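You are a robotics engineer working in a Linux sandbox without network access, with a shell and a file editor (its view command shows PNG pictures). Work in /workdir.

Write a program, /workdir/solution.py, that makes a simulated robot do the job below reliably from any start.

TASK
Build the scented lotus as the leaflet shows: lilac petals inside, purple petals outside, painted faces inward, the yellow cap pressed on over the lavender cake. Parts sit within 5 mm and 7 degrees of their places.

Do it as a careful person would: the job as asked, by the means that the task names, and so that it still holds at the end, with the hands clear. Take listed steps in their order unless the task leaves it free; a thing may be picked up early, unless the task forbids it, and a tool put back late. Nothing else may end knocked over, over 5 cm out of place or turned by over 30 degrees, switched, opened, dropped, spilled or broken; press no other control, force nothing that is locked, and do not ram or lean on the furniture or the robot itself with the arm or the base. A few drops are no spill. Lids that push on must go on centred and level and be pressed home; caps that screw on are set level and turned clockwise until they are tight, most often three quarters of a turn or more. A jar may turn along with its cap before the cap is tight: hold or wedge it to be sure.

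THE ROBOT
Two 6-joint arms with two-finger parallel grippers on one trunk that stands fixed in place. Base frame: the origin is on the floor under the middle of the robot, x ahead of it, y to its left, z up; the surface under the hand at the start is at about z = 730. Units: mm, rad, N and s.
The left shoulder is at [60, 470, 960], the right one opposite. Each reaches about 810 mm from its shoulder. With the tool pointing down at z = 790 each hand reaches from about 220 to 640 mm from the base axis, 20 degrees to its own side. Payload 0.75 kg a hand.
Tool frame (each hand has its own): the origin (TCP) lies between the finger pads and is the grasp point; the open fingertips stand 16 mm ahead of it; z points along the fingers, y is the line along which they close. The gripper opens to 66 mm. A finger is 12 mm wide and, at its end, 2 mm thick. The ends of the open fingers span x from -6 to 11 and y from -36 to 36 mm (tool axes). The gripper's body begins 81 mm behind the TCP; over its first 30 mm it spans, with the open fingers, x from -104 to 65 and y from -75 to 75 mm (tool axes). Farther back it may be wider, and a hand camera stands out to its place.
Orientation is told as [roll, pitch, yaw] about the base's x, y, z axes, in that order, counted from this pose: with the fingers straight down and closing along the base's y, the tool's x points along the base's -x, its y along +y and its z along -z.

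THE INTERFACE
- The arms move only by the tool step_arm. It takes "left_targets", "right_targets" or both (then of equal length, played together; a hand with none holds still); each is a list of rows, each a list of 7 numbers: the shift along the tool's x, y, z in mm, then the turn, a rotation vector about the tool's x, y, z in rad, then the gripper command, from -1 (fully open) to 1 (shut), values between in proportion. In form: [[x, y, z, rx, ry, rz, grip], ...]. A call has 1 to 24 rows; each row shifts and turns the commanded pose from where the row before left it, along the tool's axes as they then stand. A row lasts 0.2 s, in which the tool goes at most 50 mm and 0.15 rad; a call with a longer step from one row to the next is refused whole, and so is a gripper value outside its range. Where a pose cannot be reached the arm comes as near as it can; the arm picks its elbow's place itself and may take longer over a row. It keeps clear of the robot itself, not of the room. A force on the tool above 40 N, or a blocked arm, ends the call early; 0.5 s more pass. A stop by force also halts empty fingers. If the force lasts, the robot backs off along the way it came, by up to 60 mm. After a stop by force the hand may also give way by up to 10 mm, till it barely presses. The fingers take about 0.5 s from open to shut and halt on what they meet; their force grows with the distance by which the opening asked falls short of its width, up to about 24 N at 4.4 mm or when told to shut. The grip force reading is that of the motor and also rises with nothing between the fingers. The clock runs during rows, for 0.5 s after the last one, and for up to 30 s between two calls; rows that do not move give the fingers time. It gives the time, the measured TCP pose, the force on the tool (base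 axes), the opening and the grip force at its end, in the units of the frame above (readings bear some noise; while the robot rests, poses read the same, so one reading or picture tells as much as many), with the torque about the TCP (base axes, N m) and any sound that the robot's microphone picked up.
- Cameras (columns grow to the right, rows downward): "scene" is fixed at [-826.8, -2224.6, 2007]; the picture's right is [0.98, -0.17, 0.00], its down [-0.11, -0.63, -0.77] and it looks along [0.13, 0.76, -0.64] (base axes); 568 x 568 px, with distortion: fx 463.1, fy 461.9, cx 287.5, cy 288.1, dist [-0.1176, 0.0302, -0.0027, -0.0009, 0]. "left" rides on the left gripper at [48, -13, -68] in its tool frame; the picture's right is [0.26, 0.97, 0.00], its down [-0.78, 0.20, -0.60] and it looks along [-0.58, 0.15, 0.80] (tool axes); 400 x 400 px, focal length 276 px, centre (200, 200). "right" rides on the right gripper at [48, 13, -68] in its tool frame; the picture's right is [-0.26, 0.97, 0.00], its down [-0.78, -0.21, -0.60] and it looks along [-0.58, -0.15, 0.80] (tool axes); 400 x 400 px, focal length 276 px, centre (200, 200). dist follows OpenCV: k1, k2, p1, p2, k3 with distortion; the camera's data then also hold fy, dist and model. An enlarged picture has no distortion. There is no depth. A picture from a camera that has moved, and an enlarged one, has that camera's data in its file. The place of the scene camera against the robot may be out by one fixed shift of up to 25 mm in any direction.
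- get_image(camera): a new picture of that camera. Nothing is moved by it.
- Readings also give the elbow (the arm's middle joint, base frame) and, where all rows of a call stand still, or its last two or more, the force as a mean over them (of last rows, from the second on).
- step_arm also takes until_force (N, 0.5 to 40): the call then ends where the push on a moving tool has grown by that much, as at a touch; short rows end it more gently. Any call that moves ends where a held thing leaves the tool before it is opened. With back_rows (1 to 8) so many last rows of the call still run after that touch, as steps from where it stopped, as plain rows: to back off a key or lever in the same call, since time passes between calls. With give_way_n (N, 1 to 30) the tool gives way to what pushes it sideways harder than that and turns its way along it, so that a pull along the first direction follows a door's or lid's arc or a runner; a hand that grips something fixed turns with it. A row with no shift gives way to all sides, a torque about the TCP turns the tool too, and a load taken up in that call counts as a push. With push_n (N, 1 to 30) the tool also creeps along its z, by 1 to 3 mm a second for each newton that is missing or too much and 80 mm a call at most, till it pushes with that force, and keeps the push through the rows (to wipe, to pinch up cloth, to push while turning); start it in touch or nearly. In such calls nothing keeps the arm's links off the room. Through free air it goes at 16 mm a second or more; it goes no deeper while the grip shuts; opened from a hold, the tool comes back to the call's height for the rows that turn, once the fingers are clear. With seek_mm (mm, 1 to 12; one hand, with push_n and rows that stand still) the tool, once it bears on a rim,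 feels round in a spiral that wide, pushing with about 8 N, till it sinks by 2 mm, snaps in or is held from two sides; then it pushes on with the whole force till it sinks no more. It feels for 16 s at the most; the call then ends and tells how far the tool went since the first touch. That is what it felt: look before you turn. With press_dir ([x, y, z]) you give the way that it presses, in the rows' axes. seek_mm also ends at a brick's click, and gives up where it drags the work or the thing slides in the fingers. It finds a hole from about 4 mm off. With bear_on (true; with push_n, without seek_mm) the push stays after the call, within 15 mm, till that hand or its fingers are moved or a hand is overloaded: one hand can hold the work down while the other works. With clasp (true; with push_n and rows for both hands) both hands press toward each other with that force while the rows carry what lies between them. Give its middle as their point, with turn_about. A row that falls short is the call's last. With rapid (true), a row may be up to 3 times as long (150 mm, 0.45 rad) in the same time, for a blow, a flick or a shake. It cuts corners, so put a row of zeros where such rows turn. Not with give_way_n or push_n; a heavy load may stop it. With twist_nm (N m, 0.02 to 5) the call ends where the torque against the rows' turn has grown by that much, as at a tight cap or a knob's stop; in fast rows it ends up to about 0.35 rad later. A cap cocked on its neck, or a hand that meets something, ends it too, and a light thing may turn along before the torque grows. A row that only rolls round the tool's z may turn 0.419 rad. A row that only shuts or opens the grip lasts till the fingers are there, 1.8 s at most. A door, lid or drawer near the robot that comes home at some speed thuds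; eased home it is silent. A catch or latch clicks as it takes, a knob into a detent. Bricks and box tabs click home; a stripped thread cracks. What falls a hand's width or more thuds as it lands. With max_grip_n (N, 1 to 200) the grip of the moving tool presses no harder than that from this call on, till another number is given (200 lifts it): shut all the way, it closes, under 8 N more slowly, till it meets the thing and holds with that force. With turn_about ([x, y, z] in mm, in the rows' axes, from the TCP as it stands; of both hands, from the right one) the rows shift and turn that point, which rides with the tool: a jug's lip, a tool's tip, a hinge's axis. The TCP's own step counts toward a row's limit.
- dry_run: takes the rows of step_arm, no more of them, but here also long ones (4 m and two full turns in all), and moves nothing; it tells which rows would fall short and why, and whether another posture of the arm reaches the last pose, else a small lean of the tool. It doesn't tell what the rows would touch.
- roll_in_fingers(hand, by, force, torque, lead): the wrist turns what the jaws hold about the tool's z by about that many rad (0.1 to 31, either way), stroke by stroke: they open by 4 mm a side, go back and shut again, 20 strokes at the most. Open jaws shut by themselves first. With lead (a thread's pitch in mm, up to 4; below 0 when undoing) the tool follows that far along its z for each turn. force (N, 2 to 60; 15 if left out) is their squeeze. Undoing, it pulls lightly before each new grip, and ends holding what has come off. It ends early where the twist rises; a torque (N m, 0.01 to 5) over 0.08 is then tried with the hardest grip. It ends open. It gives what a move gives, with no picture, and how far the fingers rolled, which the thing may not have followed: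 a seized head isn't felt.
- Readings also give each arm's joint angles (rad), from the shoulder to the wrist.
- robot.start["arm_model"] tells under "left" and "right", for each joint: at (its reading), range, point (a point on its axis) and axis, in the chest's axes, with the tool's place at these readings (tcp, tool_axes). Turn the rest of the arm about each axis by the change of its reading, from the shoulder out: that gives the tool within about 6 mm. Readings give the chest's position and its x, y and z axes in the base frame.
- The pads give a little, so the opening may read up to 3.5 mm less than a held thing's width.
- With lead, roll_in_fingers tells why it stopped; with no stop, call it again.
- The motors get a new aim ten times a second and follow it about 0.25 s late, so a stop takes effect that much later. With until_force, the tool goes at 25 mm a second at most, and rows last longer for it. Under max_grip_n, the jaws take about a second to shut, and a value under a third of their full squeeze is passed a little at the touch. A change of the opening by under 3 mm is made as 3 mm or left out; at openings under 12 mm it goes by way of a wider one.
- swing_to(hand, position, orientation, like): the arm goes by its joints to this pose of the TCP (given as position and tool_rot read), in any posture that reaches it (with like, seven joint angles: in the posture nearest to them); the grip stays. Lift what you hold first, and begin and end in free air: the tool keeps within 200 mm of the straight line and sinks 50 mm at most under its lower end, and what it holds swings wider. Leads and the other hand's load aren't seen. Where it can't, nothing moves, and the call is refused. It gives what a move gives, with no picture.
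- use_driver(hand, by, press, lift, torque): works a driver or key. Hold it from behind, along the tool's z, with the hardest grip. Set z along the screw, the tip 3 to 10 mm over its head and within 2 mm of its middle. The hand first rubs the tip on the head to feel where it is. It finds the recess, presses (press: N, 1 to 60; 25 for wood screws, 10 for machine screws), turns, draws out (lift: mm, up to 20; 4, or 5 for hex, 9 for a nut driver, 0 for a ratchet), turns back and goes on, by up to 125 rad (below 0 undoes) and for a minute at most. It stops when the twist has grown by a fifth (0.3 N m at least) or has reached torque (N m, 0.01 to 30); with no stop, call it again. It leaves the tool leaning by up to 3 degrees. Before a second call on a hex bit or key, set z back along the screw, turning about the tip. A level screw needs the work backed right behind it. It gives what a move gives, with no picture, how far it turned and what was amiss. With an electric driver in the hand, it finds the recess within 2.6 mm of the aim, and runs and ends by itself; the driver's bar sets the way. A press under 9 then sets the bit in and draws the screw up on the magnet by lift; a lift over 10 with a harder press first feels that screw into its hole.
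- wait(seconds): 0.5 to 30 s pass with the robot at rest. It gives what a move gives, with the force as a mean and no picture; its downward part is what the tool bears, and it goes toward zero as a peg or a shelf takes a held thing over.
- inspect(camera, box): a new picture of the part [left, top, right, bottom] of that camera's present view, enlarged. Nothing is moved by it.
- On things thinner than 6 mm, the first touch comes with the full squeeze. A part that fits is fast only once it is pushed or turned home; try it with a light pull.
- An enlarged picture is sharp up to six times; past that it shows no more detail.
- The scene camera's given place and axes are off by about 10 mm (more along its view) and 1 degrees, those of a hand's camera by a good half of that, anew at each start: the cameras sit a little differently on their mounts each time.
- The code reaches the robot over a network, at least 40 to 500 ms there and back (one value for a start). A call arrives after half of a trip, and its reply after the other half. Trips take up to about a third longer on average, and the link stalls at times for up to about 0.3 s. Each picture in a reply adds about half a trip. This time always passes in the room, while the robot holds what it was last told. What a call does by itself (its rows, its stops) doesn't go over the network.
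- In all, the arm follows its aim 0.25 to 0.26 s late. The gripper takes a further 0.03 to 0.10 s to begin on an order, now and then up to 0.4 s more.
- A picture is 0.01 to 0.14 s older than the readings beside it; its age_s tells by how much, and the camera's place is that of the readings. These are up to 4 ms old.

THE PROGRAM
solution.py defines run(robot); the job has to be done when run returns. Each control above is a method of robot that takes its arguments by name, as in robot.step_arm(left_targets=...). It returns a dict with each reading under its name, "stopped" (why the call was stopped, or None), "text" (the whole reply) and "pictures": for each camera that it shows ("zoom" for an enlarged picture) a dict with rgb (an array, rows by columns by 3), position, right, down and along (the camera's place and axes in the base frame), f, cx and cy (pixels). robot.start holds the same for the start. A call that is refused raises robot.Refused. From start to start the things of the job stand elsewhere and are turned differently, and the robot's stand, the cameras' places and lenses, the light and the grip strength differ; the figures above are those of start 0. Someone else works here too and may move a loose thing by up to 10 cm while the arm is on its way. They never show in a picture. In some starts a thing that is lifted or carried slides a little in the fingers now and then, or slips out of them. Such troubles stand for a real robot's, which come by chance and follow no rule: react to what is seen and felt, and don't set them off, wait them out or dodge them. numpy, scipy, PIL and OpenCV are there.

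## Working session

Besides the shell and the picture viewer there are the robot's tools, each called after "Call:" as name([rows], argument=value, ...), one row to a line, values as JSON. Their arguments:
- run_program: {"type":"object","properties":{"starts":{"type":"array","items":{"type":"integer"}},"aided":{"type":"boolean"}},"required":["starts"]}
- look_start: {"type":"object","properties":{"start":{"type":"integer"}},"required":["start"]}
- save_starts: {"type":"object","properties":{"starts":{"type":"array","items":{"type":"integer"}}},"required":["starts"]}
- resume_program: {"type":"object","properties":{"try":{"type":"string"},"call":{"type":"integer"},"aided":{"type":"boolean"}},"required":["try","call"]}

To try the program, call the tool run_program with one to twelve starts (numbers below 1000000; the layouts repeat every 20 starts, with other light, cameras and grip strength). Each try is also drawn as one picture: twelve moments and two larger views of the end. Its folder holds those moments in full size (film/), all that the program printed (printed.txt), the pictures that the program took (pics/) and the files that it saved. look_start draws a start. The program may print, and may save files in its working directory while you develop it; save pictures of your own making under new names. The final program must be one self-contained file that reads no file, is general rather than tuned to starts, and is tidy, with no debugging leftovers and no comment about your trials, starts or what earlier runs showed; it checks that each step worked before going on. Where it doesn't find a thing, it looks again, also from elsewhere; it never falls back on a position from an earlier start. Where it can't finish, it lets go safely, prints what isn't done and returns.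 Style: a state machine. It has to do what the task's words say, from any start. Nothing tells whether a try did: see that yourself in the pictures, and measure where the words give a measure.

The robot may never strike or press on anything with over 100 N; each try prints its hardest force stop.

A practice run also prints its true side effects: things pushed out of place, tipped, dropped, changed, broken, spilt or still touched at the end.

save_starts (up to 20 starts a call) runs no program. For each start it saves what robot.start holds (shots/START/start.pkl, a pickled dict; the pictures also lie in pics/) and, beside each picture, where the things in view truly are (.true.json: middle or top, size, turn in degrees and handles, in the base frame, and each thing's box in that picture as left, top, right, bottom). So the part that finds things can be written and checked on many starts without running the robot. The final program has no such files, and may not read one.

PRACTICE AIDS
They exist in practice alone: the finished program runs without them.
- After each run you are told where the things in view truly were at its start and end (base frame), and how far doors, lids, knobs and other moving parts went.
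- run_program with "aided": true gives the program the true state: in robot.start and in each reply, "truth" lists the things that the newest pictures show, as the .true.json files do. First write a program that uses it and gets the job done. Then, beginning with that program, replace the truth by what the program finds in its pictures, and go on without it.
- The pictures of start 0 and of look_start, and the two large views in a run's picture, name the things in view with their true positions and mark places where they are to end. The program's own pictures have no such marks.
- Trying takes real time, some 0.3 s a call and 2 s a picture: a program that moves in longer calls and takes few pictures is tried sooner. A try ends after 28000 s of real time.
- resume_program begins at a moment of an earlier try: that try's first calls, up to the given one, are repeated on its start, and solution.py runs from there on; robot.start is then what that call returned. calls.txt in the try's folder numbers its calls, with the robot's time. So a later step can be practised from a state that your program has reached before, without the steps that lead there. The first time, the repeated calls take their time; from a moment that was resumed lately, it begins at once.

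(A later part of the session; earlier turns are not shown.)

```bash
cd /workdir && wc -l src/*.py && cat src/j_job.py
```

```text
   154 src/a_geo.py
   169 src/b_vis.py
   220 src/c_parts.py
    90 src/d_rig.py
   353 src/e_arm.py
   172 src/f_cell.py
   121 src/g_find.py
   301 src/h_plan.py
   228 src/i_sense.py
   698 src/j_job.py
    68 src/x_dbg.py
  2574 total


# ----------------------------------------------------------- state machine

PETAL_HEIGHT = 165.0
MOST_LEAN = {LILAC: rad(2.6), PURPLE: rad(1.5)}
STATIONS = [  # target against the base (x, y to the arm's side), and azimuth, elevation and distance of the camera
    [(-70, 270, 185, 70, 420), (-150, 220, 165, 62, 340), (-40, 300, 145, 55, 420), (10, 280, 225, 52, 400)],
    [(-150, 80, 140, 75, 380), (-130, 260, 205, 60, 330), (-100, 470, 190, 75, 400), (80, 450, 160, 55, 400),
     (0, 300, 170, 45, 350), (90, 180, 130, 60, 400)],
]


class Job:
    """Each state is a method that does one thing, checks it and returns the next state."""

    def __init__(self, robot):
        self.cell = Cell(robot)
        self.visits = Counter()
        self.arm = self.part = self.grasp = self.goal = self.held = self.origin = None
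        self.home, self.turned, self.turn_left, self.axle = None, 0.0, 0.0, 55.0
        self.sequences = {}
        self.shots, self.decoys, self.askew, self.put_off = [], [], [], []
        self.last_seen = self.trouble = None
        self.watched = self.reviewed = False
        self.blind_looks = 0
        self.aside = np.zeros(2)

    def run(self):
        state = self.calibrate
        while state:
            if self.count(state, 1) > 16:
                state = self.stop if self.trouble else self.give_up
            log("STATE", state.__name__)
            try:
                state = state()
            except Setback as setback:
                print("Setback:", str(setback)[:110], log("SETBACK", setback))
                state = self.recover

    def count(self, state, more=0):
        """How often a state has been entered with this many parts built in."""
        key = state.__name__, len(self.cell.built()), self.trouble
        self.visits[key] += more
        return self.visits[key]

    @property
    def handling(self):
        return HANDLING[self.part.model]

    @property
    def is_round(self):
        return self.part.model in SEATS

    @property
    def travel(self):
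        return self.handling.travel if self.goal.holder is None else Holder.TOP - Holder.SEAT[2, 3]

    def rest(self, arm):
        if np.abs(arm.resting - arm.q).max() > 0.05:
            self.arm, acting = arm, self.arm
            arm.go(arm.resting)
            self.arm = acting

    def engage(self, arm, opening=WIDE_OPEN):
        """Makes an empty arm the acting one, with the other out of its way."""
        self.rest(arm.other)
        self.arm = arm
        arm.anchor()
        if abs(arm.opening - opening) > 3:
            arm.set_opening(opening)
        return arm

    def free_arms(self, point):
        arms = [arm for arm in self.cell.arms.values() if arm.load is None]
        return sorted(arms, key=lambda arm: np.linalg.norm(SHOULDER[arm.hand] - point))

    # ----- what comes next

    def choose(self):
        cell = self.cell
        if cell.base is None:
            return self.calibrate
        if cell.base_lost:
            return self.find_base
        if self.held is not None:
            return self.carry if self.blind_looks < 4 else self.lay_aside
        if self.trouble:
            return self.stop
        model = next((part.model for part in cell.parts if not part.fitted), None)
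        if model is None:
            return self.review if not self.reviewed else self.straighten if self.askew and self.count(self.review) < 4 else self.stop
        for self.part in cell.loose(model):
            if self.part.seat is not None and any(np.allclose(self.part.seat, seat) for seat in proper_seats(model)):
                return self.check
        if self.last_seen is not None:
            return self.look_near
        if cell.missing() and self.count(self.survey) < (2 if cell.loose(model) else 4):
            return self.survey
        if not cell.loose(model):
            return self.give_up
        cell.unseen, self.reviewed = 0.0, False
        self.part = min(cell.loose(model), key=lambda part: (part in self.put_off, part.holder is not None, np.linalg.norm(cell.pose(part)[:2, 3])))
        if self.is_round:
            self.goal = Goal(SEATS[model], cell.base)
            return self.examine
        seat, turn_wanted = next(step for step in self.sequence(model) if not cell.is_taken(step[0], cell.built()))
        self.goal, self.turn_left = Goal(seat, cell.base), turn_wanted - self.base_turn()
        return self.turn_base if abs(self.turn_left) > rad(12) and self.part.holder is not None else self.plan

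    def sequence(self, model):
        """The seats for one kind of petal, each with the turn of the base that brings it to hand."""
        if model not in self.sequences:
            middle = np.mean([self.cell.pose(part)[:3, 3] for part in self.cell.loose(model)], 0)
            towards = heading(min(SHOULDER.values(), key=lambda s: np.linalg.norm(s - middle)) - self.home[:3, 3])
            handy = min(range(model is PURPLE, 10, 2), key=lambda k: abs(wrap(heading(self.home[:, 0]) + rad(36) * k - towards)))
            self.sequences[model] = [(PETAL_SEATS[(handy + 2 * step) % 10], -rad(72) * step) for step in range(5)][::1 if model is LILAC else -1]
        return self.sequences[model]

    def base_turn(self):
        """How far the base stands turned from its first pose, whole turns included."""
        self.turned += wrap(heading(self.cell.base[:, 0]) - heading(self.home[:, 0]) - self.turned)
        return self.turned

    def plan(self):
        cell, part = self.cell, self.part
        if self.is_round:
            plan = plan_across(cell, part, part.place, [self.goal])
        elif part.holder is None and part.seat is None:
            plan = plan_across(cell, part, part.place, holder_goals(cell, part))
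        else:
            plan = plan_by_faces(cell, part, [self.goal]) or plan_by_faces(cell, part, parking_goals(cell, part) * (part.seat is None))
        if not plan and part not in self.put_off and len(cell.loose(part.model)) > 1:
            self.put_off.append(part)
            return self.choose
        if not plan:
            return self.make_room
        self.grasp, self.goal = plan
        log("grasp", self.grasp.arm.hand, self.grasp.grip[:3, 2], self.grasp.cost, self.grasp.opening, self.goal.target[:3, 3])
        return self.approach

    def make_room(self):
        """Parks in an outer socket the petal that stands nearest to a part that no arm can get at."""
        cell, spot = self.cell, apply(self.cell.pose(self.part), self.part.model.middle)
        near = [(np.linalg.norm((part.place[:3, 3] - spot)[:2]), part) for part in cell.parts if part.holder is not None and part is not self.part]
        distance, petal = min(near, key=lambda entry: entry[0], default=(np.inf, None))
        plan = distance < 140 and plan_by_faces(cell, petal, parking_goals(cell, petal)[::2])
        if not plan:
            if self.is_round:
                self.doubt(self.part, spot)
            raise Setback(f"no arm can get at the {self.part.model.name}")
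        self.part, (self.grasp, self.goal) = petal, plan
        return self.approach

    # ----- getting to know the scene

    def shoot(self, arm):
        self.shots.append((arm, arm.q, arm.opening, self.cell.robot.get_image(camera=arm.hand)["pictures"][arm.hand]))
        return self.views()[-1]

    def views(self):
        return [arm.view(picture, q, opening) for arm, q, opening, picture in self.shots]

    def calibrate(self):
        cell = self.cell
        for arm in cell.arms.values():
            self.arm = arm
            arm.anchor()
            arm.draw_in()
            if self.count(self.calibrate) > 1:
                arm.face(np.array([450, -SIDE[arm.hand] * 60 * self.count(self.calibrate), TABLE]), [(np.pi, rad(70), d) for d in (420, 360)])
            self.shoot(arm)
            calibrate_mount(arm, self.shots[-1][3])
        centre, score = spot_base(self.views(), cell.rig.level)
        if score < 0.2:
            raise Setback("the base is not in view")
        self.shots = []
        cell.lay_out(centre)
        for arm in cell.arms.values():
            self.arm, towards, sightings = arm, heading(SHOULDER[arm.hand] - centre), 0
            for aside, elevation, distance in ((0, 68, 300), (45, 55, 340), (-40, 60, 320), (20, 50, 300), (-20, 75, 340)):
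                sides = [(towards + rad(aside * f), rad(elevation - e), distance + 4 * e) for f in (1, 0.7, 0.4) for e in (0, 8, 14)]
                if sightings < 3 and arm.face(centre + 25 * Z, sides) is not None:
                    self.shoot(arm)
                    if arm.hand not in cell.rig.mounts:
                        calibrate_mount(arm, self.shots[-1][3])
                    if calibrate_on_base(arm, self.views()[-1]):
                        centre, sightings = cell.rig.base()[:3, 3], sightings + 1
            self.rest(arm)
            if sightings < 2:
                raise Setback(f"the {arm.hand} camera does not make out the base")
        cell.base = self.home = cell.rig.base()
        for arm in cell.arms.values():
            arm.tone = board_tone([view for view, shot in zip(self.views(), self.shots) if shot[0] is arm], cell.base)
        cell.lay_out(cell.base[:3, 3])
        return self.survey

    def survey(self):
        """Looks over both halves of the board, from other sides each time."""
        cell, tries = self.cell, self.count(self.survey) - 1
        cell.unseen = PETAL_HEIGHT if len(cell.holders) < PETAL_COUNT else 0.0
        for arm in cell.arms.values():
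            side = -SIDE[self.engage(arm).hand]
            for x, y, azimuth, elevation, distance in STATIONS[tries % 2]:
                sides = [(side * rad(azimuth + 20 * (tries // 2)), rad(elevation - e), distance - d) for e in (0, 6, 12) for d in (0, 40, 80)]
                if arm.face(self.home[:3, 3] + [x, side * y, 35], sides) is not None:
                    self.shoot(arm)
        self.take_stock(floor_grid(self.home[:3, 3] - 70 * X, (260, 620)), (15,), 0.3)
        return self.choose

    def look_near(self):
        """Looks for a part round the place where it was last."""
        cell, spot, self.last_seen = self.cell, self.last_seen * [1, 1, 0] + self.cell.rig.level * Z, None
        arm, ways = self.engage(self.free_arms(spot)[0]), []
        sides = arm.vantages(spot[None] + 20 * Z, cell.screen(), (72, 60, 50), (380, 320))
        for _ in range(3):
            way = arm.face(spot + 20 * Z, apart(sides, ways, 28))
            if way is not None:
                ways.append(way)
                self.shoot(arm)
        grid = floor_grid(spot, (200, 200))
        self.take_stock(grid[grid[:, 0, 0] < self.home[0, 3] + 190], (8, 22, 42), 0.45)
        return self.choose

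    def take_stock(self, grid, heights, least):
        """Gives a place to each missing part that the pictures taken show."""
        cell, views = self.cell, self.views()
        for part in cell.missing() if views and grid.size else ():
            if part.model in SEATS:
                found = [(score - 0.25 * sum(np.linalg.norm(point - decoy) < 30 for decoy in self.decoys), point)
                         for score, point in round_candidates(views, part.model, grid, heights)]
                score, point = max(found, key=lambda f: f[0], default=(0, None))
                log("found", part.model.name, *found)
                if score > least:
                    part.place = shift(*point - part.model.middle)
        if views and grid.size and any(part.model not in SEATS for part in cell.missing()):
            for model, pose in find_petals(cell, views, grid):
                cell.add_petal(model, pose)
            for part in {part.model: part for part in cell.missing() if part.model not in SEATS}.values():
                part.place = find_fallen(cell, views, part.model, grid)
        log("parts", *[(p.model.name[:3], p.place[:3, 3].round(), round(heading(p.place[:, 0]) * 57)) for p in cell.parts if p.place is not None])
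        if all(part.model in SEATS for part in cell.missing()) or cell.built():
            self.shots = []

    def lose(self, part, where):
        part.place = part.holder = part.seat = None
        self.last_seen, self.shots = where, []

    def doubt(self, part, where):
        """Gives a part up for lost and makes the next search wary of the place where it seemed to be."""
        self.decoys.append(where)
        self.lose(part, where)

    def find_base(self):
        """Looks for the base afresh; of the five ways in which it fits, the petals built in tell the right one."""
        cell = self.cell
        arms = self.free_arms(cell.base[:3, 3])
        tries, acting = self.count(self.find_base) - 1, self.arm
        arm = self.engage(arms[tries % len(arms)])
        middle = cell.base[:3, 3] + 30 * Z
        sides = arm.vantages(middle[None], lambda points, eye: np.zeros(1), (72, 60, 50), (400, 340))
        if arm.face(middle, sides[tries // 2 % 5:]) is not None:
            view = arm.look()
            fit = search_base(view, cell.rig.level)
            if fit is not None:
                cell.base = level_pose(max((same_way(fit.pose, cell.base) @ turn(Z, rad(72) * k) for k in range(5)),
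                                           key=lambda pose: petal_agreement(cell, view, pose)), cell.rig.level)
                sight_base(cell, [view], loose=8)
        if self.held is not None:
            self.rest(arm)
            self.arm = acting
        return self.choose

    def examine(self):
        """Looks closely at a round part from two sides to learn how it stands or lies."""
        cell, part, model = self.cell, self.part, self.part.model
        middle, ways, wide, close = apply(cell.pose(part), model.middle), [], [], []
        arm, ball = self.engage(self.free_arms(middle)[0]), 1.3 * model.radius * np.vstack([np.eye(3), -np.eye(3)[:2]])
        for _ in range(2):
            sides = arm.vantages(middle + ball, cell.screen([part]), (62, 48, 76, 36), (200, 260, 330, 400))
            way = arm.face(middle, apart(sides, ways, 35))
            if way is None:
                break
            ways.append(way)
            wide.append(arm.look())
            heights = (middle[2] - cell.rig.level,) if len(wide) == 1 else range(3, 64, 6)
            found = round_candidates(wide, model, floor_grid(middle * [1, 1, 0] + cell.rig.level * Z, (45, 45)), heights)
            if not found:
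                break
            middle = found[0][1]
            close.append(arm.zoom(middle + 1.5 * ball))
        fit = close and sight_posture(cell, close, part, middle)
        if not fit or fit.match < 0.45:
            self.doubt(part, middle)
            raise Setback(f"the {model.name} is not where it was")
        part.place, part.seat = squared(model, fit.pose), None
< truncated lines 310-420 >
... arm.slide(shift(*32 * way_out) @ arm.pose, 5, apply(self.held, 10 * Z))
        return self.carry

    def holding(self, slack=np.inf):
        """Whether something is between the fingers; a part that has slid may be held where it is narrower."""
        return max(self.grasp.width - slack, 1.2) < self.grasp.arm.opening < self.grasp.width + 4

    # ----- putting it in

    def tool_over(self, height):
        """The tool pose at which the held part stands so high over its goal."""
        goal, aside = self.goal, self.aside * np.clip((height - self.travel + 8) / 5, 0, 1)
        target = lifted(goal.target, height) if goal.base is None else goal.target @ shift(*aside, height)
        if self.is_round:
            planned = target @ self.grasp.put @ self.grasp.grip @ self.held
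            target = frame(rotation(swing(planned[:3, 2], target[:3, 2])) @ planned[:3, :3], target[:3, 3])
        return target @ inverse(self.held)

    def hover(self):
        return self.tool_over(self.travel + 16)

    def offset(self):
        """The held part's pose against its goal."""
        return inverse(self.goal.target) @ self.arm.pose @ self.held

    def carry(self):
        self.arm = arm = self.grasp.arm
        self.rest(arm.other)
        self.watched, self.aside = False, np.zeros(2)
        if self.goal.on_base:
            self.goal.base = self.cell.base
        q = arm.joints_for(self.hover())
        path = None if q is None else arm.route(q)
        if path is None:
            return self.put_away
        arm.play(path)
        return self.post_lookout if self.grasp.by_faces else self.align

    def post_lookout(self):
        """The own camera sees a petal that is held by its faces edge-on, so the other hand's camera comes to see its face."""
        arm, pose = self.arm, self.arm.pose @ self.held
        blade = apply(pose, self.part.model.points[self.part.model.points[:, 2] < self.handling.hold])
        sides = arm.other.vantages(blade, self.cell.screen(extra=[arm.body]), (45, 33, 57), (300, 360, 250), pose[:3, 0])
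        self.arm = arm.other
        self.arm.anchor()
        self.watched = self.arm.face(blade.mean(0), sides[:45]) is not None
        log("lookout", self.watched, unit(self.arm.camera[:3, 3] - blade.mean(0)), unit(self.arm.camera[:3, 3] - blade.mean(0)) @ pose[:3, 0])
        self.arm = arm
        return self.align

    def measure(self):
        """Sights the held part and, in the same pictures, the base."""
        cell, arm, model, goal = self.cell, self.arm, self.part.model, self.goal
        pose, bodies = arm.pose @ self.held, []
        views = own = [arm.look(), arm.zoom(apply(pose, np.array(list(product((-20, 20), (-20, 20), (-12, 28))))))]
        if goal.on_base:
            goal.base = sight_base(cell, own, [(model, pose)])
            bodies = [(BASE, goal.base)]
        elif goal.holder is not None:
            goal.base = sight_holder(cell, own, goal.holder, [(model, pose)])
            bodies = [(HOLDER, goal.base)]
        if self.watched:
            views = [arm.other.zoom(np.vstack([apply(pose, model.points), base_outline(goal.base)]))]
            fit = fit_base(cell, views, [(model, pose), arm.body])
            if fit.match > 0.5:
                views[0].pose = goal.base @ inverse(fit.pose) @ views[0].pose
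            bodies.append(arm.body)
        held = sight_held(arm, views, model, self.held, cell.screen(extra=bodies), own * self.watched) if self.holding() else None
        if held is None:
            self.blind_looks += 1
            raise Setback(f"the {model.name} does not show in the hand")
        self.held, arm.load = held, apply(held, model.points)

    def aim_aside(self):
        """A petal's foot that meets the rim is shed the way the arm yields, so it is aimed to that side's opposite."""
        axes = self.goal.target[:3, :3]
        yielding = axes.T @ self.arm.compliance(self.held[:3, 3]) @ axes[:, 2]
        return -np.clip(2 * yielding[:2] / yielding[2], -1, 1) * (1.2, 0.9) * (1, 1.7, 0.4, 1.3)[self.count(self.back_off) % 4]

    def align(self):
        self.measure()
        self.aside = self.aside if self.is_round else self.aim_aside()
        move = gap(self.arm.pose @ self.held, self.hover() @ self.held)
        log("offset", self.offset()[:3, 3], move[3:] * 57)
        if self.arm.joints_for(self.tool_over(0)) is None:
            return self.put_away
        if np.linalg.norm(move[:3]) > 8 or np.linalg.norm(move[3:]) > rad(4):
            self.arm.slide(self.hover(), 5)
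            return self.align
        return self.set_down if self.goal.base is None else self.enter

    def lower(self, *heights, force=0.0):
        """Takes the held part through these heights over its goal; tells the height that it has reached."""
        arm, target = self.arm, self.goal.target
        stops = [arm.pose, *(self.tool_over(height) for height in heights)]
        lines = [arm.line(a, b, 5.5) for a, b in zip(stops, stops[1:])]
        if None in lines:
            raise Setback(f"the {arm.hand} arm cannot reach the place of the {self.part.model.name}")
        arm.follow(sum(lines, []), force=-force * target[:3, 2], point=self.held[:3, 3])
        log("lower", heights[-1], force, self.offset()[:3, 3], target[:3, :3].T @ self.cell.reading[arm.hand + "_wrist_force"], arm.opening, self.cell.reading.get("heard"))
        return self.offset()[2, 3]

    def enter(self):
        travel = self.travel
        self.lower(travel + 10, travel + 4.5)
        self.arm.settle(self.tool_over(travel + 4.5), self.held[:3, 3], (1.2, 1.2, 3), 2)
        log("mouth", self.offset()[:3, 3])
        return self.back_off if self.lower(travel - 2.5, max(travel - 8, 0)) > 0.77 * travel else self.press

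    def back_off(self):
        self.arm.slide(shift(*6 * self.goal.target[:3, 2]) @ self.arm.pose, 6)
        self.arm.slide(self.hover(), 6)
        return self.align if self.count(self.back_off) % 4 else self.put_away

    def press(self):
        model, handling = self.part.model, self.handling
        for force in range(0, handling.push + 1, 4):
            height = self.lower(-2 if handling.push else -0.5, force=force)
            if model is CAP and "snap" in self.cell.reading.get("heard", ""):
                break
            if height > self.travel * 0.6 and force or np.hypot(*self.offset()[:2, 3]) > 7:
                return self.back_off
        if model not in (CAKE, CAP):
            self.measure()
            log("pressed", self.offset()[:3, 3], self.offset()[:3, 2] * 57)
            if not is_home(model, self.offset(), 1 if model is CUP else 1.4):
                return self.back_off
        return self.release

    def set_down(self):
        self.lower(6, -1.5)
        return self.release

    def put_away(self):
        """Gets rid of a part that cannot be fitted as it is held, so that it can be taken anew."""
        cell, arm, part, (place, tool, _) = self.cell, self.grasp.arm, self.part, self.origin
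        self.arm = arm
        if self.grasp.by_faces:
            room = arm.room(alone=True)
            costs = [(posture_cost(room, [arm.joints_for(goal.target @ shift(0, 0, z) @ inverse(self.held)) for z in (25, 40)]) +
                      3 * np.allclose(goal.seat, self.goal.seat), goal) for goal in parking_goals(cell, part)]
            cost, self.goal = min(costs, key=lambda entry: entry[0], default=(np.inf, self.goal))
            return self.carry if cost < np.inf else self.lay_aside
        tool = lifted(tool, apply(place, part.model.points)[:, 2].min() - apply(tool, arm.load)[:, 2].min())
        arm.go(arm.joints_for(lifted(tool, 30)))
        arm.slide(tool, 4)
        self.goal = Goal(tool @ self.held)
        return self.release

    def lay_aside(self):
        """Lets go of the held part on a free spot of the board, where it is then looked for anew."""
        arm, room = self.grasp.arm, self.grasp.arm.room()
        points = apply(arm.pose, arm.load)
        lowest = np.r_[points.mean(0)[:2], points[:, 2].min()]
        for spot in free_spots(self.cell, self.part):
            q = arm.joints_near(shift(*spot + 50 * Z - lowest) @ arm.pose, spot + 60 * Z)
            if q is not None and room(q) > 15:
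                arm.go(q)
                arm.lay_down()
                self.held = None
                self.lose(self.part, spot)
                return self.choose
        raise Setback(f"there is no room to lay the {self.part.model.name} down")

    def release(self):
        arm, part, goal = self.arm, self.part, self.goal
        arm.relax()
        arm.set_opening(min(arm.opening + self.handling.let_go, self.grasp.opening))
        arm.load = self.held = None
        goal.assign(part)
        way_out = 90 * goal.target[:3, 2] if self.grasp.by_faces else 40 * Z if self.is_round else -50 * arm.pose[:3, 2]
        arm.slide(shift(*way_out) @ arm.pose, 10, PAD)
        return self.choose

    # ----- checking

    def check(self):
        """Looks at a part in its seat, if in doubt from a second side; one that is not home is taken anew."""
        cell, part, model = self.cell, self.part, self.part.model
        pose, panorama, ways = cell.pose(part), Panorama(cell), []
        points = apply(pose, model.points[model.points[:, 2] > self.handling.travel])
        distances, normal = ((220, 280), None) if self.is_round else ((280, 340), pose[:3, 0])
        for arm in [self.arm] * 2 + [self.arm.other] * 2:
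            sides = apart(arm.vantages(points, cell.screen([part]), (50, 40, 62), distances, normal), ways, 35)
            way = self.engage(arm).face(points.mean(0), sides) if len(ways) < 2 else None
            if way is not None:
                ways.append(way)
                panorama.add(arm, np.vstack([points, pose[:3, 3]]))
                fit, error = sight_seated(cell, panorama.views, part, panorama.base)
                part.fitted = fit.match > 0.5 and is_home(model, error)
            if part.fitted:
                self.put_off = []
                return self.choose
        if not ways:
            raise Setback(f"no camera can get a view of the {model.name}")
        if fit.match > 0.5:
            part.seat = part.seat @ error
        else:
            self.lose(part, pose[:3, 3])
        raise Setback(f"the {model.name} does not sit home")

    def review(self):
        """Looks at the whole flower from both sides; what does not plainly sit home is checked closely."""
        cell, doubtful, panorama = self.cell, self.cell.parts[2:], Panorama(self.cell)
        outline = np.vstack([apply(cell.pose(part), part.model.points) for part in cell.parts])
        for skip, arm in product((1, 2), cell.arms.values()):
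            sides = arm.vantages(outline, cell.screen(cell.parts), (58, 48), (400, 350))
            if (doubtful or len(panorama.views) < 4) and self.engage(arm).face(outline.mean(0), sides[skip:]) is not None:
                panorama.add(arm, outline)
                for part in list(doubtful):
                    fit, error = sight_seated(cell, panorama.views[:2], part, panorama.base)
                    if fit.match > 0.55 and fit.count > 60 and is_home(part.model, error):
                        doubtful.remove(part)
        if not panorama.views:
            raise Setback("no camera can get a view of the flower")
        leans = [(part, sight_lean(cell, panorama.views[1::2], part, panorama.base)) for part in cell.parts if part.model not in SEATS]
        self.askew = [(part, lean) for part, lean in leans if abs(lean) > MOST_LEAN[part.model]]
        for part in doubtful:
            part.fitted = False
        self.reviewed = True
        return self.choose

    def straighten(self):
        """Takes a petal that leans to one side by its tip and sets it straight."""
        self.part, lean = self.askew.pop()
        self.reviewed = bool(self.askew)
        self.grasp = grasp = plan_by_tip(self.cell, self.part)
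        if grasp is None:
            raise Setback(f"no arm can get at the leaning {self.part.model.name}")
        arm, seat = self.engage(grasp.arm, grasp.opening), self.cell.pose(self.part)
        tool = seat @ about(10 * Z, lean * X) @ grasp.grip
        log("tip", arm.hand, lean * 57, grasp.cost, tool[:3, 2])
        arm.go(arm.joints_for(tool @ shift(0, 0, -60)))
        arm.slide(tool, 10)
        arm.settle(tool, PAD, (2.5, 1.5, 2.5))
        arm.shut(self.handling.squeeze)
        if not self.holding():
            raise Setback(f"the {self.part.model.name} is not between the fingers")
        straight = seat @ shift(0, 0, -0.5) @ about(10 * Z, -lean * X) @ inverse(seat) @ arm.pose
        arm.slide(straight, 3)
        arm.settle(straight, PAD, (1, 3, 1), 2)
        log("straight", gap(straight, arm.pose) * [1, 1, 1, 57, 57, 57], arm.opening)
        arm.set_opening(grasp.opening)
        arm.slide(arm.pose @ shift(0, 0, -60), 10, PAD)
        return self.choose

    # ----- setbacks and the end

    def recover(self):
        """Backs the acting arm out, after sorting out whether it still holds its part."""
        arm, part = self.arm, self.part
        if self.held is not None and not self.holding():
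            at = (self.grasp.arm.pose @ self.held)[:3, 3]
            self.grasp.arm.load = self.held = None
            if self.goal.base is not None and np.linalg.norm(at - self.goal.target[:3, 3]) < self.travel:
                self.goal.assign(part)
            elif np.linalg.norm(at - self.origin[0][:3, 3]) < 18:
                part.place, part.holder, part.seat = self.origin[2]
            else:
                self.lose(part, at)
        if arm is not None:
            arm.anchor()
            way_out = -70 * arm.pose[:3, 2]
            if arm.load is not None:
                way_out = 30 * ((arm.pose @ self.held)[:3, 2] if self.grasp.by_faces else Z)
            elif arm.opening < WIDE_OPEN - 3:
                arm.set_opening(min(arm.opening + 12, WIDE_OPEN))
            if arm.room()(arm.q) < 50:
                arm.follow(arm.line(arm.pose, shift(*way_out) @ arm.pose, 8, PAD) or [arm.q])
        return self.choose

    def give_up(self):
        """Puts down what is in the hand before the job is broken off."""
        self.trouble = "broken off"
        return self.stop if self.held is None else self.put_away

    def stop(self):
        cell = self.cell
        undone = [f"a {part.model.name} is not built in" for part in cell.parts if not part.fitted]
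        undone += [f"a {part.model.name} leans to one side" for part, _ in self.askew]
        for arm in cell.arms.values():
            try:
                if arm.load is not None:
                    arm.lay_down()
                self.rest(arm)
            except Setback as setback:
                print(f"The {arm.hand} arm is not clear: {setback}")
        print("Not done: " + "; ".join(undone) if undone else "The lotus is built.")


def run(robot):
    Job(robot).run()
```

```bash
cd /workdir && cat src/e_arm.py && cat tmp/lib.py && cat build.sh
```

```text
# ------------------------------------------------------------------ motion

PAD = np.array([3.5, 0, 13.0])


class Setback(Exception):
    """A step did not work; the state machine decides what to do about it."""


def box_distances(points, boxes):
    outside = np.maximum(np.maximum(boxes[:, 0] - points[:, None], points[:, None] - boxes[:, 1]), 0)
    return np.sqrt((outside ** 2).sum(2))


def box_corners(boxes):
    picks = np.array([[i, j, k] for i in (0, 1) for j in (0, 1) for k in (0, 1)])
    return boxes[:, picks, np.arange(3)]


def trunk_room(hand, points):
    """How far the points keep from the robot's deck and from the column under the arm's shoulder."""
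    column = np.linalg.norm((points - SHOULDER[hand])[:, :2], axis=1)
    return min(np.maximum(points[:, 0] - 178, points[:, 2] - 835).min(), np.maximum(column - 110, points[:, 2] - 900).min())


def apart(sides, ways, degrees):
    """The sides that lie at least so far from each of the ways already looked from."""
    return [side for side in sides if all(direction(*side[:2]) @ way < np.cos(rad(degrees)) for way in ways)]


class Arm:
    """One arm, moved in calibrated coordinates, with its friction and droop led by the command."""

    def __init__(self, cell, hand):
        self.cell, self.hand = cell, hand
        self.command = self.q
        self.grip = -1.0
        self.trim = np.zeros((2, 6))
        self.strain = np.zeros(6)
        self.load = None
        self.tone = np.full(3, 130.0)

    @property
    def other(self):
        return self.cell.arms[HANDS[self.hand == "left"]]

    @property
    def q(self):
        return np.array(self.cell.reading[self.hand + "_joint angles"])[[0, 1, 3, 4, 5, 6]]

    @property
    def opening(self):
        return self.cell.reading[self.hand + "_grip_width"]

    @property
    def pose(self):
        return self.cell.rig.tool(self.hand, self.q)

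    @property
    def camera(self):
        return self.pose @ self.cell.rig.mount(self.hand)

    @property
    def resting(self):
        """The posture in which the arm waits, high up and on its own side."""
        return self.joints_for(shift(270, -SIDE[self.hand] * 330, 1090 + 60 * (self.load is not None)) @ DOWN)

    @property
    def body(self):
        return Fingers(self.opening), self.pose

    def joints_for(self, pose):
        true = backward(self.hand, pose)
        if true is None:
            return None
        q = self.cell.rig.read_joints(self.hand, true)
        return q if (q > JOINT_MIN).all() and (q < JOINT_MAX).all() else None

    def joints_near(self, pose, pivot):
        """Joint angles for the pose, leaned towards the shoulder about the pivot as little as the reach demands."""
        axis = unit(np.cross(Z, SHOULDER[self.hand] - pivot))
        for angle in rad(np.arange(0, 30, 0.25)):
            q = self.joints_for(about(pivot, axis * angle) @ pose)
            if q is not None and q[2] > 0.45 and (JOINT_MAX - q).min() > 0.01:
                return q
        return None

    def nearest(self, pose, pivot):
        q = self.joints_near(pose, pivot)
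        if q is None:
            raise Setback(f"the {self.hand} arm cannot reach its goal")
        return self.cell.rig.tool(self.hand, q)

    def compliance(self, point):
        """How far a point that rides with the tool yields to a force, in the base's axes."""
        lever = jacobian(self.hand, self.q, apply(self.pose, point))[:3]
        return lever / STIFFNESS @ lever.T

    # ----- room

    def outline(self, q):
        """Points on the hand, the forearm and what the hand holds."""
        tool, _, origins = chain(self.hand, self.cell.rig.true_joints(self.hand, q))
        corners = box_corners(Fingers(self.opening).boxes(self.hand))
        points = np.vstack([corners.reshape(-1, 3), corners.mean(1)] + ([] if self.load is None else [self.load]))
        forearm = np.linspace(origins[2], origins[3], 8)[:, None] + 30 * np.vstack([np.eye(3), -np.eye(3)])
        return np.vstack([apply(tool, points), forearm.reshape(-1, 3)])

    def room(self, ignore=(), opening=None, alone=False):
        """A function that tells how much free room the arm has at given joint angles."""
        points = self.cell.obstacles(ignore)
        neighbour = self.other.outline(self.other.q)[:0 if alone else None]
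        slack = np.r_[np.zeros(len(points)), np.full(len(neighbour), 25.0)]
        points = np.vstack([points, neighbour])
        boxes = Fingers(self.opening if opening is None else opening).boxes(self.hand)
        corners = box_corners(boxes).reshape(-1, 3)
        carried = np.zeros((0, 3)) if self.load is None else self.load
        floor = self.cell.rig.level + self.cell.unseen - 6 + np.r_[0.1 * np.maximum(-corners[:, 2], 0), np.zeros(len(carried))]

        def at(q):
            tool, _, origins = chain(self.hand, self.cell.rig.true_joints(self.hand, q))
            local, hull = apply(inverse(tool), points), apply(tool, np.vstack([corners, carried]))
            near = np.linalg.norm(local + 60 * Z, axis=1) < 250
            gaps = [60.0, (hull[:, 2] - floor).min(), self.cell.wall - max(hull[:, 1].max(), origins[2:4, 1].max() + 35)]
            gaps.append(3 * trunk_room(self.hand, hull))
            if near.any():
                gaps.append((box_distances(local[near], boxes).min(1) - slack[near]).min())
                if len(carried):
                    gaps.append((np.linalg.norm(local[near, None] - carried, axis=2).min(1) - slack[near]).min() - 4)
            link = origins[3] - origins[2]
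            share = np.clip((points - origins[2]) @ link / (link @ link), 0, 1)
            gaps.append((np.linalg.norm(points - origins[2] - share[:, None] * link, axis=1) - slack).min(initial=99) - 35)
            return min(gaps)
        return at

    # ----- rows

    def _lead(self, q):
        """How far the command must lead each joint for it to move down (first row) or up."""
        lever, upper = hand_moment(self.hand, q), np.sin(q[1] + UPPER_BEND)
        down = np.array([-2.7, -26.5 - 27 * upper, -16, -6, -4.3, -3.5]) + lever * [0, -5, 2.4, -6, -7.2, 0]
        up = np.array([2.9, 2.5 - 9 * upper, -0.5, 6, 4.5, 4]) + lever * [0, -2.5, 4, -4, -4, 0]
        return np.array([down, up]) / 1000 + self.trim

    def send(self, commands, **options):
        """Plays commanded joint angles, one a row."""
        steps = [q for a, b in zip([self.command, *commands], commands) for q in self.between(a, b, 47)]
        poses = [forward(self.hand, q) for q in [self.command, *steps]]
        rows = [[*map(float, gap(np.eye(4), inverse(a) @ b)), self.grip] for a, b in zip(poses, poses[1:])]
        for first in range(0, len(rows), 24):
            reply = self.cell.call("step_arm", **{self.hand + "_targets": rows[first:first + 24]}, **options)
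            if reply["stopped"] or any("out of reach" in key for key in reply):
                self.anchor()
                raise Setback(f"the {self.hand} arm was stopped: {reply['stopped'] or 'out of reach'}")
        self.command = commands[-1]

    def anchor(self):
        """Makes the commanded pose known by setting it to where the arm stands."""
        self.command, self.strain = self.q + self._lead(self.q).mean(0), np.zeros(6)
        pose = forward(self.hand, self.command)
        angles = Rotation.from_matrix((pose @ DOWN)[:3, :3]).as_euler("xyz")
        self.cell.call("swing_to", hand=self.hand, position=pose[:3, 3].tolist(), orientation=angles.tolist(),
                       like=np.insert(self.command, 2, 0).tolist())

    def follow(self, path, learn=False, force=NONE, point=NONE):
        """Moves through these joint angles, and ends with a point that rides with the tool pushing with a force."""
        path = [self.q, *path]
        strain = jacobian(self.hand, path[-1], apply(forward(self.hand, path[-1]), point))[:3].T @ force / STIFFNESS
        lead, sense, commands = self.command - self.strain - path[0], np.zeros(6), []
        for i, (a, b) in enumerate(zip(path, path[1:])):
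            ahead = path[min(i + 4, len(path) - 1)] - path[max(0, min(i, len(path) - 5))]
            sense = np.where(np.abs(ahead) > 0.0007, np.sign(ahead), sense)
            down, up = self._lead(b)
            lead = np.where(sense > 0, up, np.where(sense < 0, down, np.clip(lead, down, up)))
            commands += [a + lead, b + lead][i > 0:]
        commands = commands + np.linspace(self.strain, strain, len(commands) + 1)[1:]
        self.strain = strain
        self.send([*commands, commands[-1]])
        if learn:
            self.trim += 0.15 * np.array([sense < 0, sense > 0]) * np.clip(path[-1] - self.q, -0.01, 0.01)

    def between(self, a, b, step=36.0):
        """Joint angles from a to b, so close that the tool goes at most one step from each to the next."""
        poses = [forward(self.hand, q) for q in np.linspace(a, b, 7)]
        moves = np.array([gap(p, q) for p, q in zip(poses, poses[1:])])
        count = int(6 * max(np.linalg.norm(moves[:, :3], axis=1).max(), 330 * np.linalg.norm(moves[:, 3:], axis=1).max()) / step) + 1
        return list(np.linspace(a, b, count + 1)[1:])

    def line(self, start, goal, step, pivot=None):
        """Joint angles along a straight line between two tool poses; None if part of it is out of reach.

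        With a pivot (tool axes) the tool may lean about that point where the line runs out of reach."""
        move = gap(start, goal)
        count = int(max(np.linalg.norm(move[:3]), 250 * np.linalg.norm(move[3:])) / step) + 1
        poses = [nudge(start, move * k / count) for k in range(1, count + 1)]
        path = [self.joints_for(p) if pivot is None else self.joints_near(p, apply(p, pivot)) for p in poses]
        return None if any(q is None for q in path) else path

    def slide(self, goal, step=12.0, pivot=None):
        path = self.line(self.pose, goal, step, pivot)
        if path is None:
            raise Setback(f"the {self.hand} arm cannot reach along its line")
        self.follow(path)

    def settle(self, goal, point=(0, 0, 0), tolerance=(1.0, 1.0, 1.5), tries=4):
        """Nudges the tool until a point that rides with it is where the goal puts it (tolerance in tool axes)."""
        target = self.joints_for(goal)
        if target is None:
            raise Setback(f"the {self.hand} arm cannot reach its goal")
        for _ in range(tries):
            error = inverse(goal) @ self.pose
            if (np.abs(apply(error, np.array(point)) - point) < tolerance).all() and np.abs(target - self.q).max() < 0.014:
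                return
            move = np.where(np.abs(target - self.q) > 0.0012, target - self.q, 0)
            self.follow(self.between(self.q, self.q + move / 2, 8) + self.between(self.q + move / 2, self.q + move, 8), True)

    def route(self, goal):
        """A path to the goal that keeps clear of everything known, rising on the way if it must."""
        room, start = self.room(), self.q
        ends = [(self.cell.rig.tool(self.hand, q), q, room(q) - 2) for q in (start, goal)]

        def clear(q, ample):
            tool = self.cell.rig.tool(self.hand, q)
            return room(q) >= min(ample, *(free + 0.1 * np.linalg.norm(gap(tool, pose) * [1, 1, 1, 150, 150, 150]) for pose, _, free in ends))

        def raised(pose, q):
            straight = [self.joints_near(p, p[:3, 3]) for p in (lifted(pose, 70), pose @ shift(0, 0, -70), lifted(pose, 150))]
            folded = [np.clip(q + np.array([0, -1, -0.2, 0, 1.2, 0]) * a, JOINT_MIN, JOINT_MAX) for a in (0.3, 0.6)]
            return [[]] + [[v] for v in straight + folded if v is not None] + [[v, folded[1]] for v in straight[:2] if v is not None]

        detour = [np.r_[self.resting[:5], q[5]] for q in (start, goal)]
        options = [[start, *a, *via, *b[::-1], goal] for a, via, b in product(raised(*ends[0][:2]), ([], detour), raised(*ends[1][:2]))]
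        options.sort(key=lambda stops: np.abs(np.diff(stops, axis=0)).dot([3, 3, 2, 1, 1, 0.3]).sum())
        checked = {}
        for ample, stops in product((22, 11), options):
            for a, b in zip(stops, stops[1:]):
                key = ample, a.tobytes(), b.tobytes()
                if key not in checked:
                    checked[key] = all(clear(q, ample) for q in self.between(a, b, 16))
                if not checked[key]:
                    break
            else:
                return [q for a, b in zip(stops, stops[1:]) for q in self.between(a, b)]
        return None

    def go(self, goal):
        path = None if goal is None else self.route(goal)
        if path is None:
            raise Setback(f"the {self.hand} arm finds no free way")
        self.play(path)

    def play(self, path):
        """Follows a route, starting and ending gently."""
        steps, goal = [self.q, *path], path[-1]
        self.follow([0.6 * steps[0] + 0.4 * steps[1], *path[:-1], 0.5 * (steps[-2] + goal), 0.15 * steps[-2] + 0.85 * goal, goal])

    def draw_in(self):
        """Brings a hand that stands far out to its side, where it may be in a niche, straight in without turning it."""
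        outside = -SIDE[self.hand] * self.pose[1, 3] - 480
        if outside > 10:
            line = [shift(0, SIDE[self.hand] * way, 0) @ self.pose for way in np.arange(10, outside, 10)]
            self.follow([self.q, *takewhile(lambda q: q is not None, map(self.joints_for, line))])

    def lay_down(self):
        """Lowers what the hand holds to the board and lets go of it."""
        drop = apply(self.pose, self.load)[:, 2].min() - self.cell.rig.level
        room, path = self.room(), self.line(self.pose, lifted(self.pose, -drop), 6, PAD) or []
        path = list(takewhile(lambda q: room(q) > 0, path))
        if path:
            self.follow(path)
        self.set_opening(min(self.opening + 12, 66))
        self.load = None
        self.slide(self.pose @ shift(0, 0, -70), 10, PAD)

    def set_opening(self, width):
        self.grip = float(np.clip(1 - width / 33.0, -1, 1))
        self.send([self.command] * 4)

    def shut(self, force):
        self.grip = 1.0
        self.send([self.command] * (4 if force > 100 else 9), max_grip_n=force)

    def relax(self):
        """Takes the push off the joints, leaving the tool where it is."""
        start, self.strain = self.command, np.zeros(6)
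        self.send(list(np.linspace(start, self.q + self._lead(self.q).mean(0), 4)[1:]))

    # ----- looking

    def view_joints(self, target, azimuth, elevation, distance, room, pixel=(200, 115)):
        """The easiest free posture in which the camera sees the target from the given side."""
        sight = -direction(azimuth, elevation)
        mount = self.cell.rig.mount(self.hand)
        aimed = rotation(swing(mount[:3, :3] @ unit(np.array([pixel[0] - 200, pixel[1] - 200, 276.0])), sight))
        options = []
        for roll in np.arange(0, 2 * np.pi, 0.2):
            R = rotation(sight * roll) @ aimed
            q = self.joints_for(frame(R, target - sight * distance - R @ mount[:3, 3]))
            if q is not None and q[2] > 0.5 and q[4] > 0.35:
                options.append((0.5 * abs(q[3]) + 0.25 * np.abs(q - self.q).sum() + 2 * R[2, 2], q))
        return next((q for _, q in sorted(options, key=lambda o: o[0]) if room(q) > 25), None)

    def taking_in(self, pose, point):
        """The tool pose, shifted as far as it takes for the camera to have the point well inside its picture."""
        for aside in range(0, 49, 6):
            shifted = self.nearest(pose @ shift(aside, 0, 0), apply(pose, PAD + aside * X))
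            local = apply(inverse(shifted @ self.cell.rig.mount(self.hand)), point)
            if local[1] / local[2] > -0.48:
                break
        return shifted

    def vantages(self, points, hidden, elevations, distances, normal=None):
        """Sides (azimuth, elevation, distance) from which the points, or a face with this normal, show best."""
        def blindness(side):
            way = direction(*side[:2])
            return hidden(points, middle + side[2] * way).mean() + (0 if normal is None else (1 - abs(way @ normal)) ** 1.5)

        middle = points.mean(0)
        towards = heading(SHOULDER[self.hand] - middle)
        sides = [(towards + rad(a), rad(e), d) for d in distances for e in elevations for a in (0, 35, -35, 70, -70, 105, -105, 140, -140)]
        return sorted(sides, key=lambda side: round(8 * blindness(side)))

    def face(self, target, sides):
        """Goes to the first of the sides that can be had and tells the direction from the target to the camera."""
        room = self.room()
        for side in sides:
            q = self.view_joints(target, *side, room)
            if q is not None and self.route(q) is not None:
                self.go(q)
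                return direction(*side[:2])
        return None

    def view(self, picture, q=None, opening=None):
        tool = self.cell.rig.tool(self.hand, self.q if q is None else q)
        view = View(picture, tool @ self.cell.rig.mount(self.hand), self.tone)
        fingers = Fingers(self.opening if opening is None else opening)
        for side in (1, -1):
            view.cover(apply(tool, np.vstack([fingers.corners(side, 0), fingers.corners(side, 62)])), int(1 + view.f / 140))
        return view

    def look(self):
        return self.view(self.cell.robot.get_image(camera=self.hand)["pictures"][self.hand])

    def zoom(self, points, margin=12):
        """An enlarged view of the points."""
        local = apply(inverse(self.camera), points)
        pixels = np.clip(local[:, :2] / np.maximum(local[:, 2:], 1) * 276 + 200, 0, 400)
        size = int(np.clip(np.ptp(pixels, axis=0).max() + 2 * margin, 67, 400))
        corner = np.clip((pixels.min(0) + pixels.max(0) - size) / 2, 0, 400 - size).astype(int)
        box = [*corner.tolist(), *(corner + size).tolist()]
        return self.view(self.cell.robot.inspect(camera=self.hand, box=box)["pictures"]["zoom"])


import pickle,sys,glob,json,os
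sys.path.insert(0,'/workdir/tmp')
from mont import mont
for n in sorted(glob.glob('/workdir/src/[a-w]_*.py')): exec(compile(open(n).read(),n,'exec'))
np.set_printoptions(precision=2,suppress=True,linewidth=200)
def load(run):
    L=pickle.load(open(f'/workdir/runs/{run}/log.pkl','rb'))
    F=sorted([f for f in glob.glob(f'/workdir/runs/{run}/pics/*.png') if not os.path.basename(f).startswith('000_')],key=lambda f:int(os.path.basename(f).split('_')[0])); k=0
    for i,(n,a,r) in enumerate(L):
        for cam,P in r.get('pictures',{}).items():
            if i==0: P['file']=f'/workdir/runs/{run}/pics/000_{cam}.png'
            elif k<len(F): P['file']=F[k]; k+=1
    return L
def pic(run,L,i,cam=None):
    P=L[i][2]['pictures']; cam=cam or list(P)[0]; P=dict(P[cam])
    P['rgb']=cv2.imread(P['file'])[...,::-1].copy(); return P
def draw(view,items,z=2,gain=1.3):
    im=cv2.resize(np.clip(view.rgb*gain,0,255).astype(np.uint8),None,fx=z,fy=z,interpolation=cv2.INTER_CUBIC)
    for k,(model,pose) in enumerate(items):
        P=apply(pose,model if isinstance(model,np.ndarray) else model.edges(apply(inverse(pose),view.eye))[:,:3])
        for u in (view.project(P)+.5)*z-.5:
            if abs(u).max()<5000: cv2.circle(im,tuple((u*16).astype(int)),20,[(255,0,0),(0,255,255),(255,255,0)][k%3],-1,cv2.LINE_AA,4)
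    return im
class FakeRobot:
    class Refused(Exception): pass
    def __init__(s,start): s.start=start
def truths(s):
    out={}
    for f in glob.glob(f'/workdir/shots/{s}/pics/*.true.json'):
        d=json.load(open(f)); d=d if isinstance(d,list) else d.get('things',d)
        for x in d: out[(x['name'],tuple(x.get('centre',x.get('top',()))))]=x
    return list(out.values())
def reading_at(L,i):
    while 'left_position' not in L[i][2]: i-=1
    return L[i][2]
def cell_at(L,rig,i):
    c=Cell(FakeRobot(reading_at(L,i))); c.rig.__dict__.update(rig); return c
def idx(L,num):
    return [i for i,(n,a,r) in enumerate(L) if i and any(int(os.path.basename(P['file']).split('_')[0])==num for P in r.get('pictures',{}).values())][0]
def view_at(run,L,rig,i):
    c=cell_at(L,rig,i); a=c.arms[L[i][1]['camera']]; return a,a.view(pic(run,L,i))
def p6(T): return np.r_[T[:3,3],rotation_vector(T[:3,:3])*57.3]
def texts(run,a,b):
    L=load(run); base={'stopped','text','time','pictures','chest position','chest axes','taken','truth'}
    for i in range(a,min(b,len(L))):
        r=L[i][2]; x={k:v for k,v in r.items() if k not in base and not k.startswith(('left','right')) and 'times;' not in k}
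        extra=[l for l in r.get('text','').split('\n') if not l.startswith(('left','right','time','chest','taken')) and 'nlarged' not in l]
        if x or r.get('stopped') or extra: print(i,L[i][0],r.get('stopped'),x,extra)
def show(run,nums,out='tmp/m.png',cols=4,size=400):
    F=[f for n in nums for f in sorted(glob.glob(f'/workdir/runs/{run}/pics/{n:03d}_*.png'))]
    mont(F,out,cols,size,[os.path.basename(f) for f in F])
def show(run,nums,out='tmp/m.png',cols=4,size=400):
    L=load(run); F=[(n,P['file']) for n in nums for P in L[n][2].get('pictures',{}).values()]
    mont([f for _,f in F],out,cols,size,[str(n) for n,_ in F])
exec(open('/workdir/src/x_dbg.py').read().split('PULL=False')[0].replace('def log(','def _log(').replace('precision=1','precision=2'))
def log(*a):
    if VERB: print(*map(_f,a))
VERB=False
def job_at(run,i,L=None):
    S=pickle.load(open(f'/workdir/runs/{run}/snap.pkl','rb')); k=[k for k in S if k[0]<i][-1]
    j=object.__new__(Job); j.__dict__.update(_alive(pickle.loads(S[k]),{})); j.cell.reading=reading_at(L or load(run),i); return j
def job_view(run,L,j,i): return j.cell.arms[L[i][1]['camera']].view(pic(run,L,i))
def survey_views(run):
    L=load(run); S=pickle.load(open(f'/workdir/runs/{run}/snap.pkl','rb')); K=list(S); b=K[2][0] if len(K)>2 else len(L)-1
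    j=job_at(run,K[1][0]+1,L); vs=[]
    for i in range(1,b+1):
        if L[i][0]=='get_image': j.cell.reading=reading_at(L,i); vs.append(job_view(run,L,j,i))
    T={}
    for i in range(b+1):
        for t in L[i][2].get('truth',[]): T[t['name'],tuple(np.round(np.array(t['centre'])/8))]=t
    return j,vs,list(T.values())
def snaps(run):
    S=pickle.load(open(f'/workdir/runs/{run}/snap.pkl','rb'))
    for k in S:
        j=object.__new__(Job); j.__dict__.update(_alive(pickle.loads(S[k]),{})); yield k,j
def fallen_plans(run):
    for k,j in snaps(run):
        f=[p for p in j.cell.parts if p.model not in SEATS and p.place is not None and p.holder is None]
        if f and k[1]=='plan': j.part=f[0]; yield k,j
#!/bin/bash
# usage: build.sh [python lines appended]
cd /workdir; cat src/[a-x]_*.py > solution.py; for l in "$@"; do echo "$l" >> solution.py; done; python3 -c "import ast;ast.parse(open('solution.py').read())"; wc -l solution.py
```

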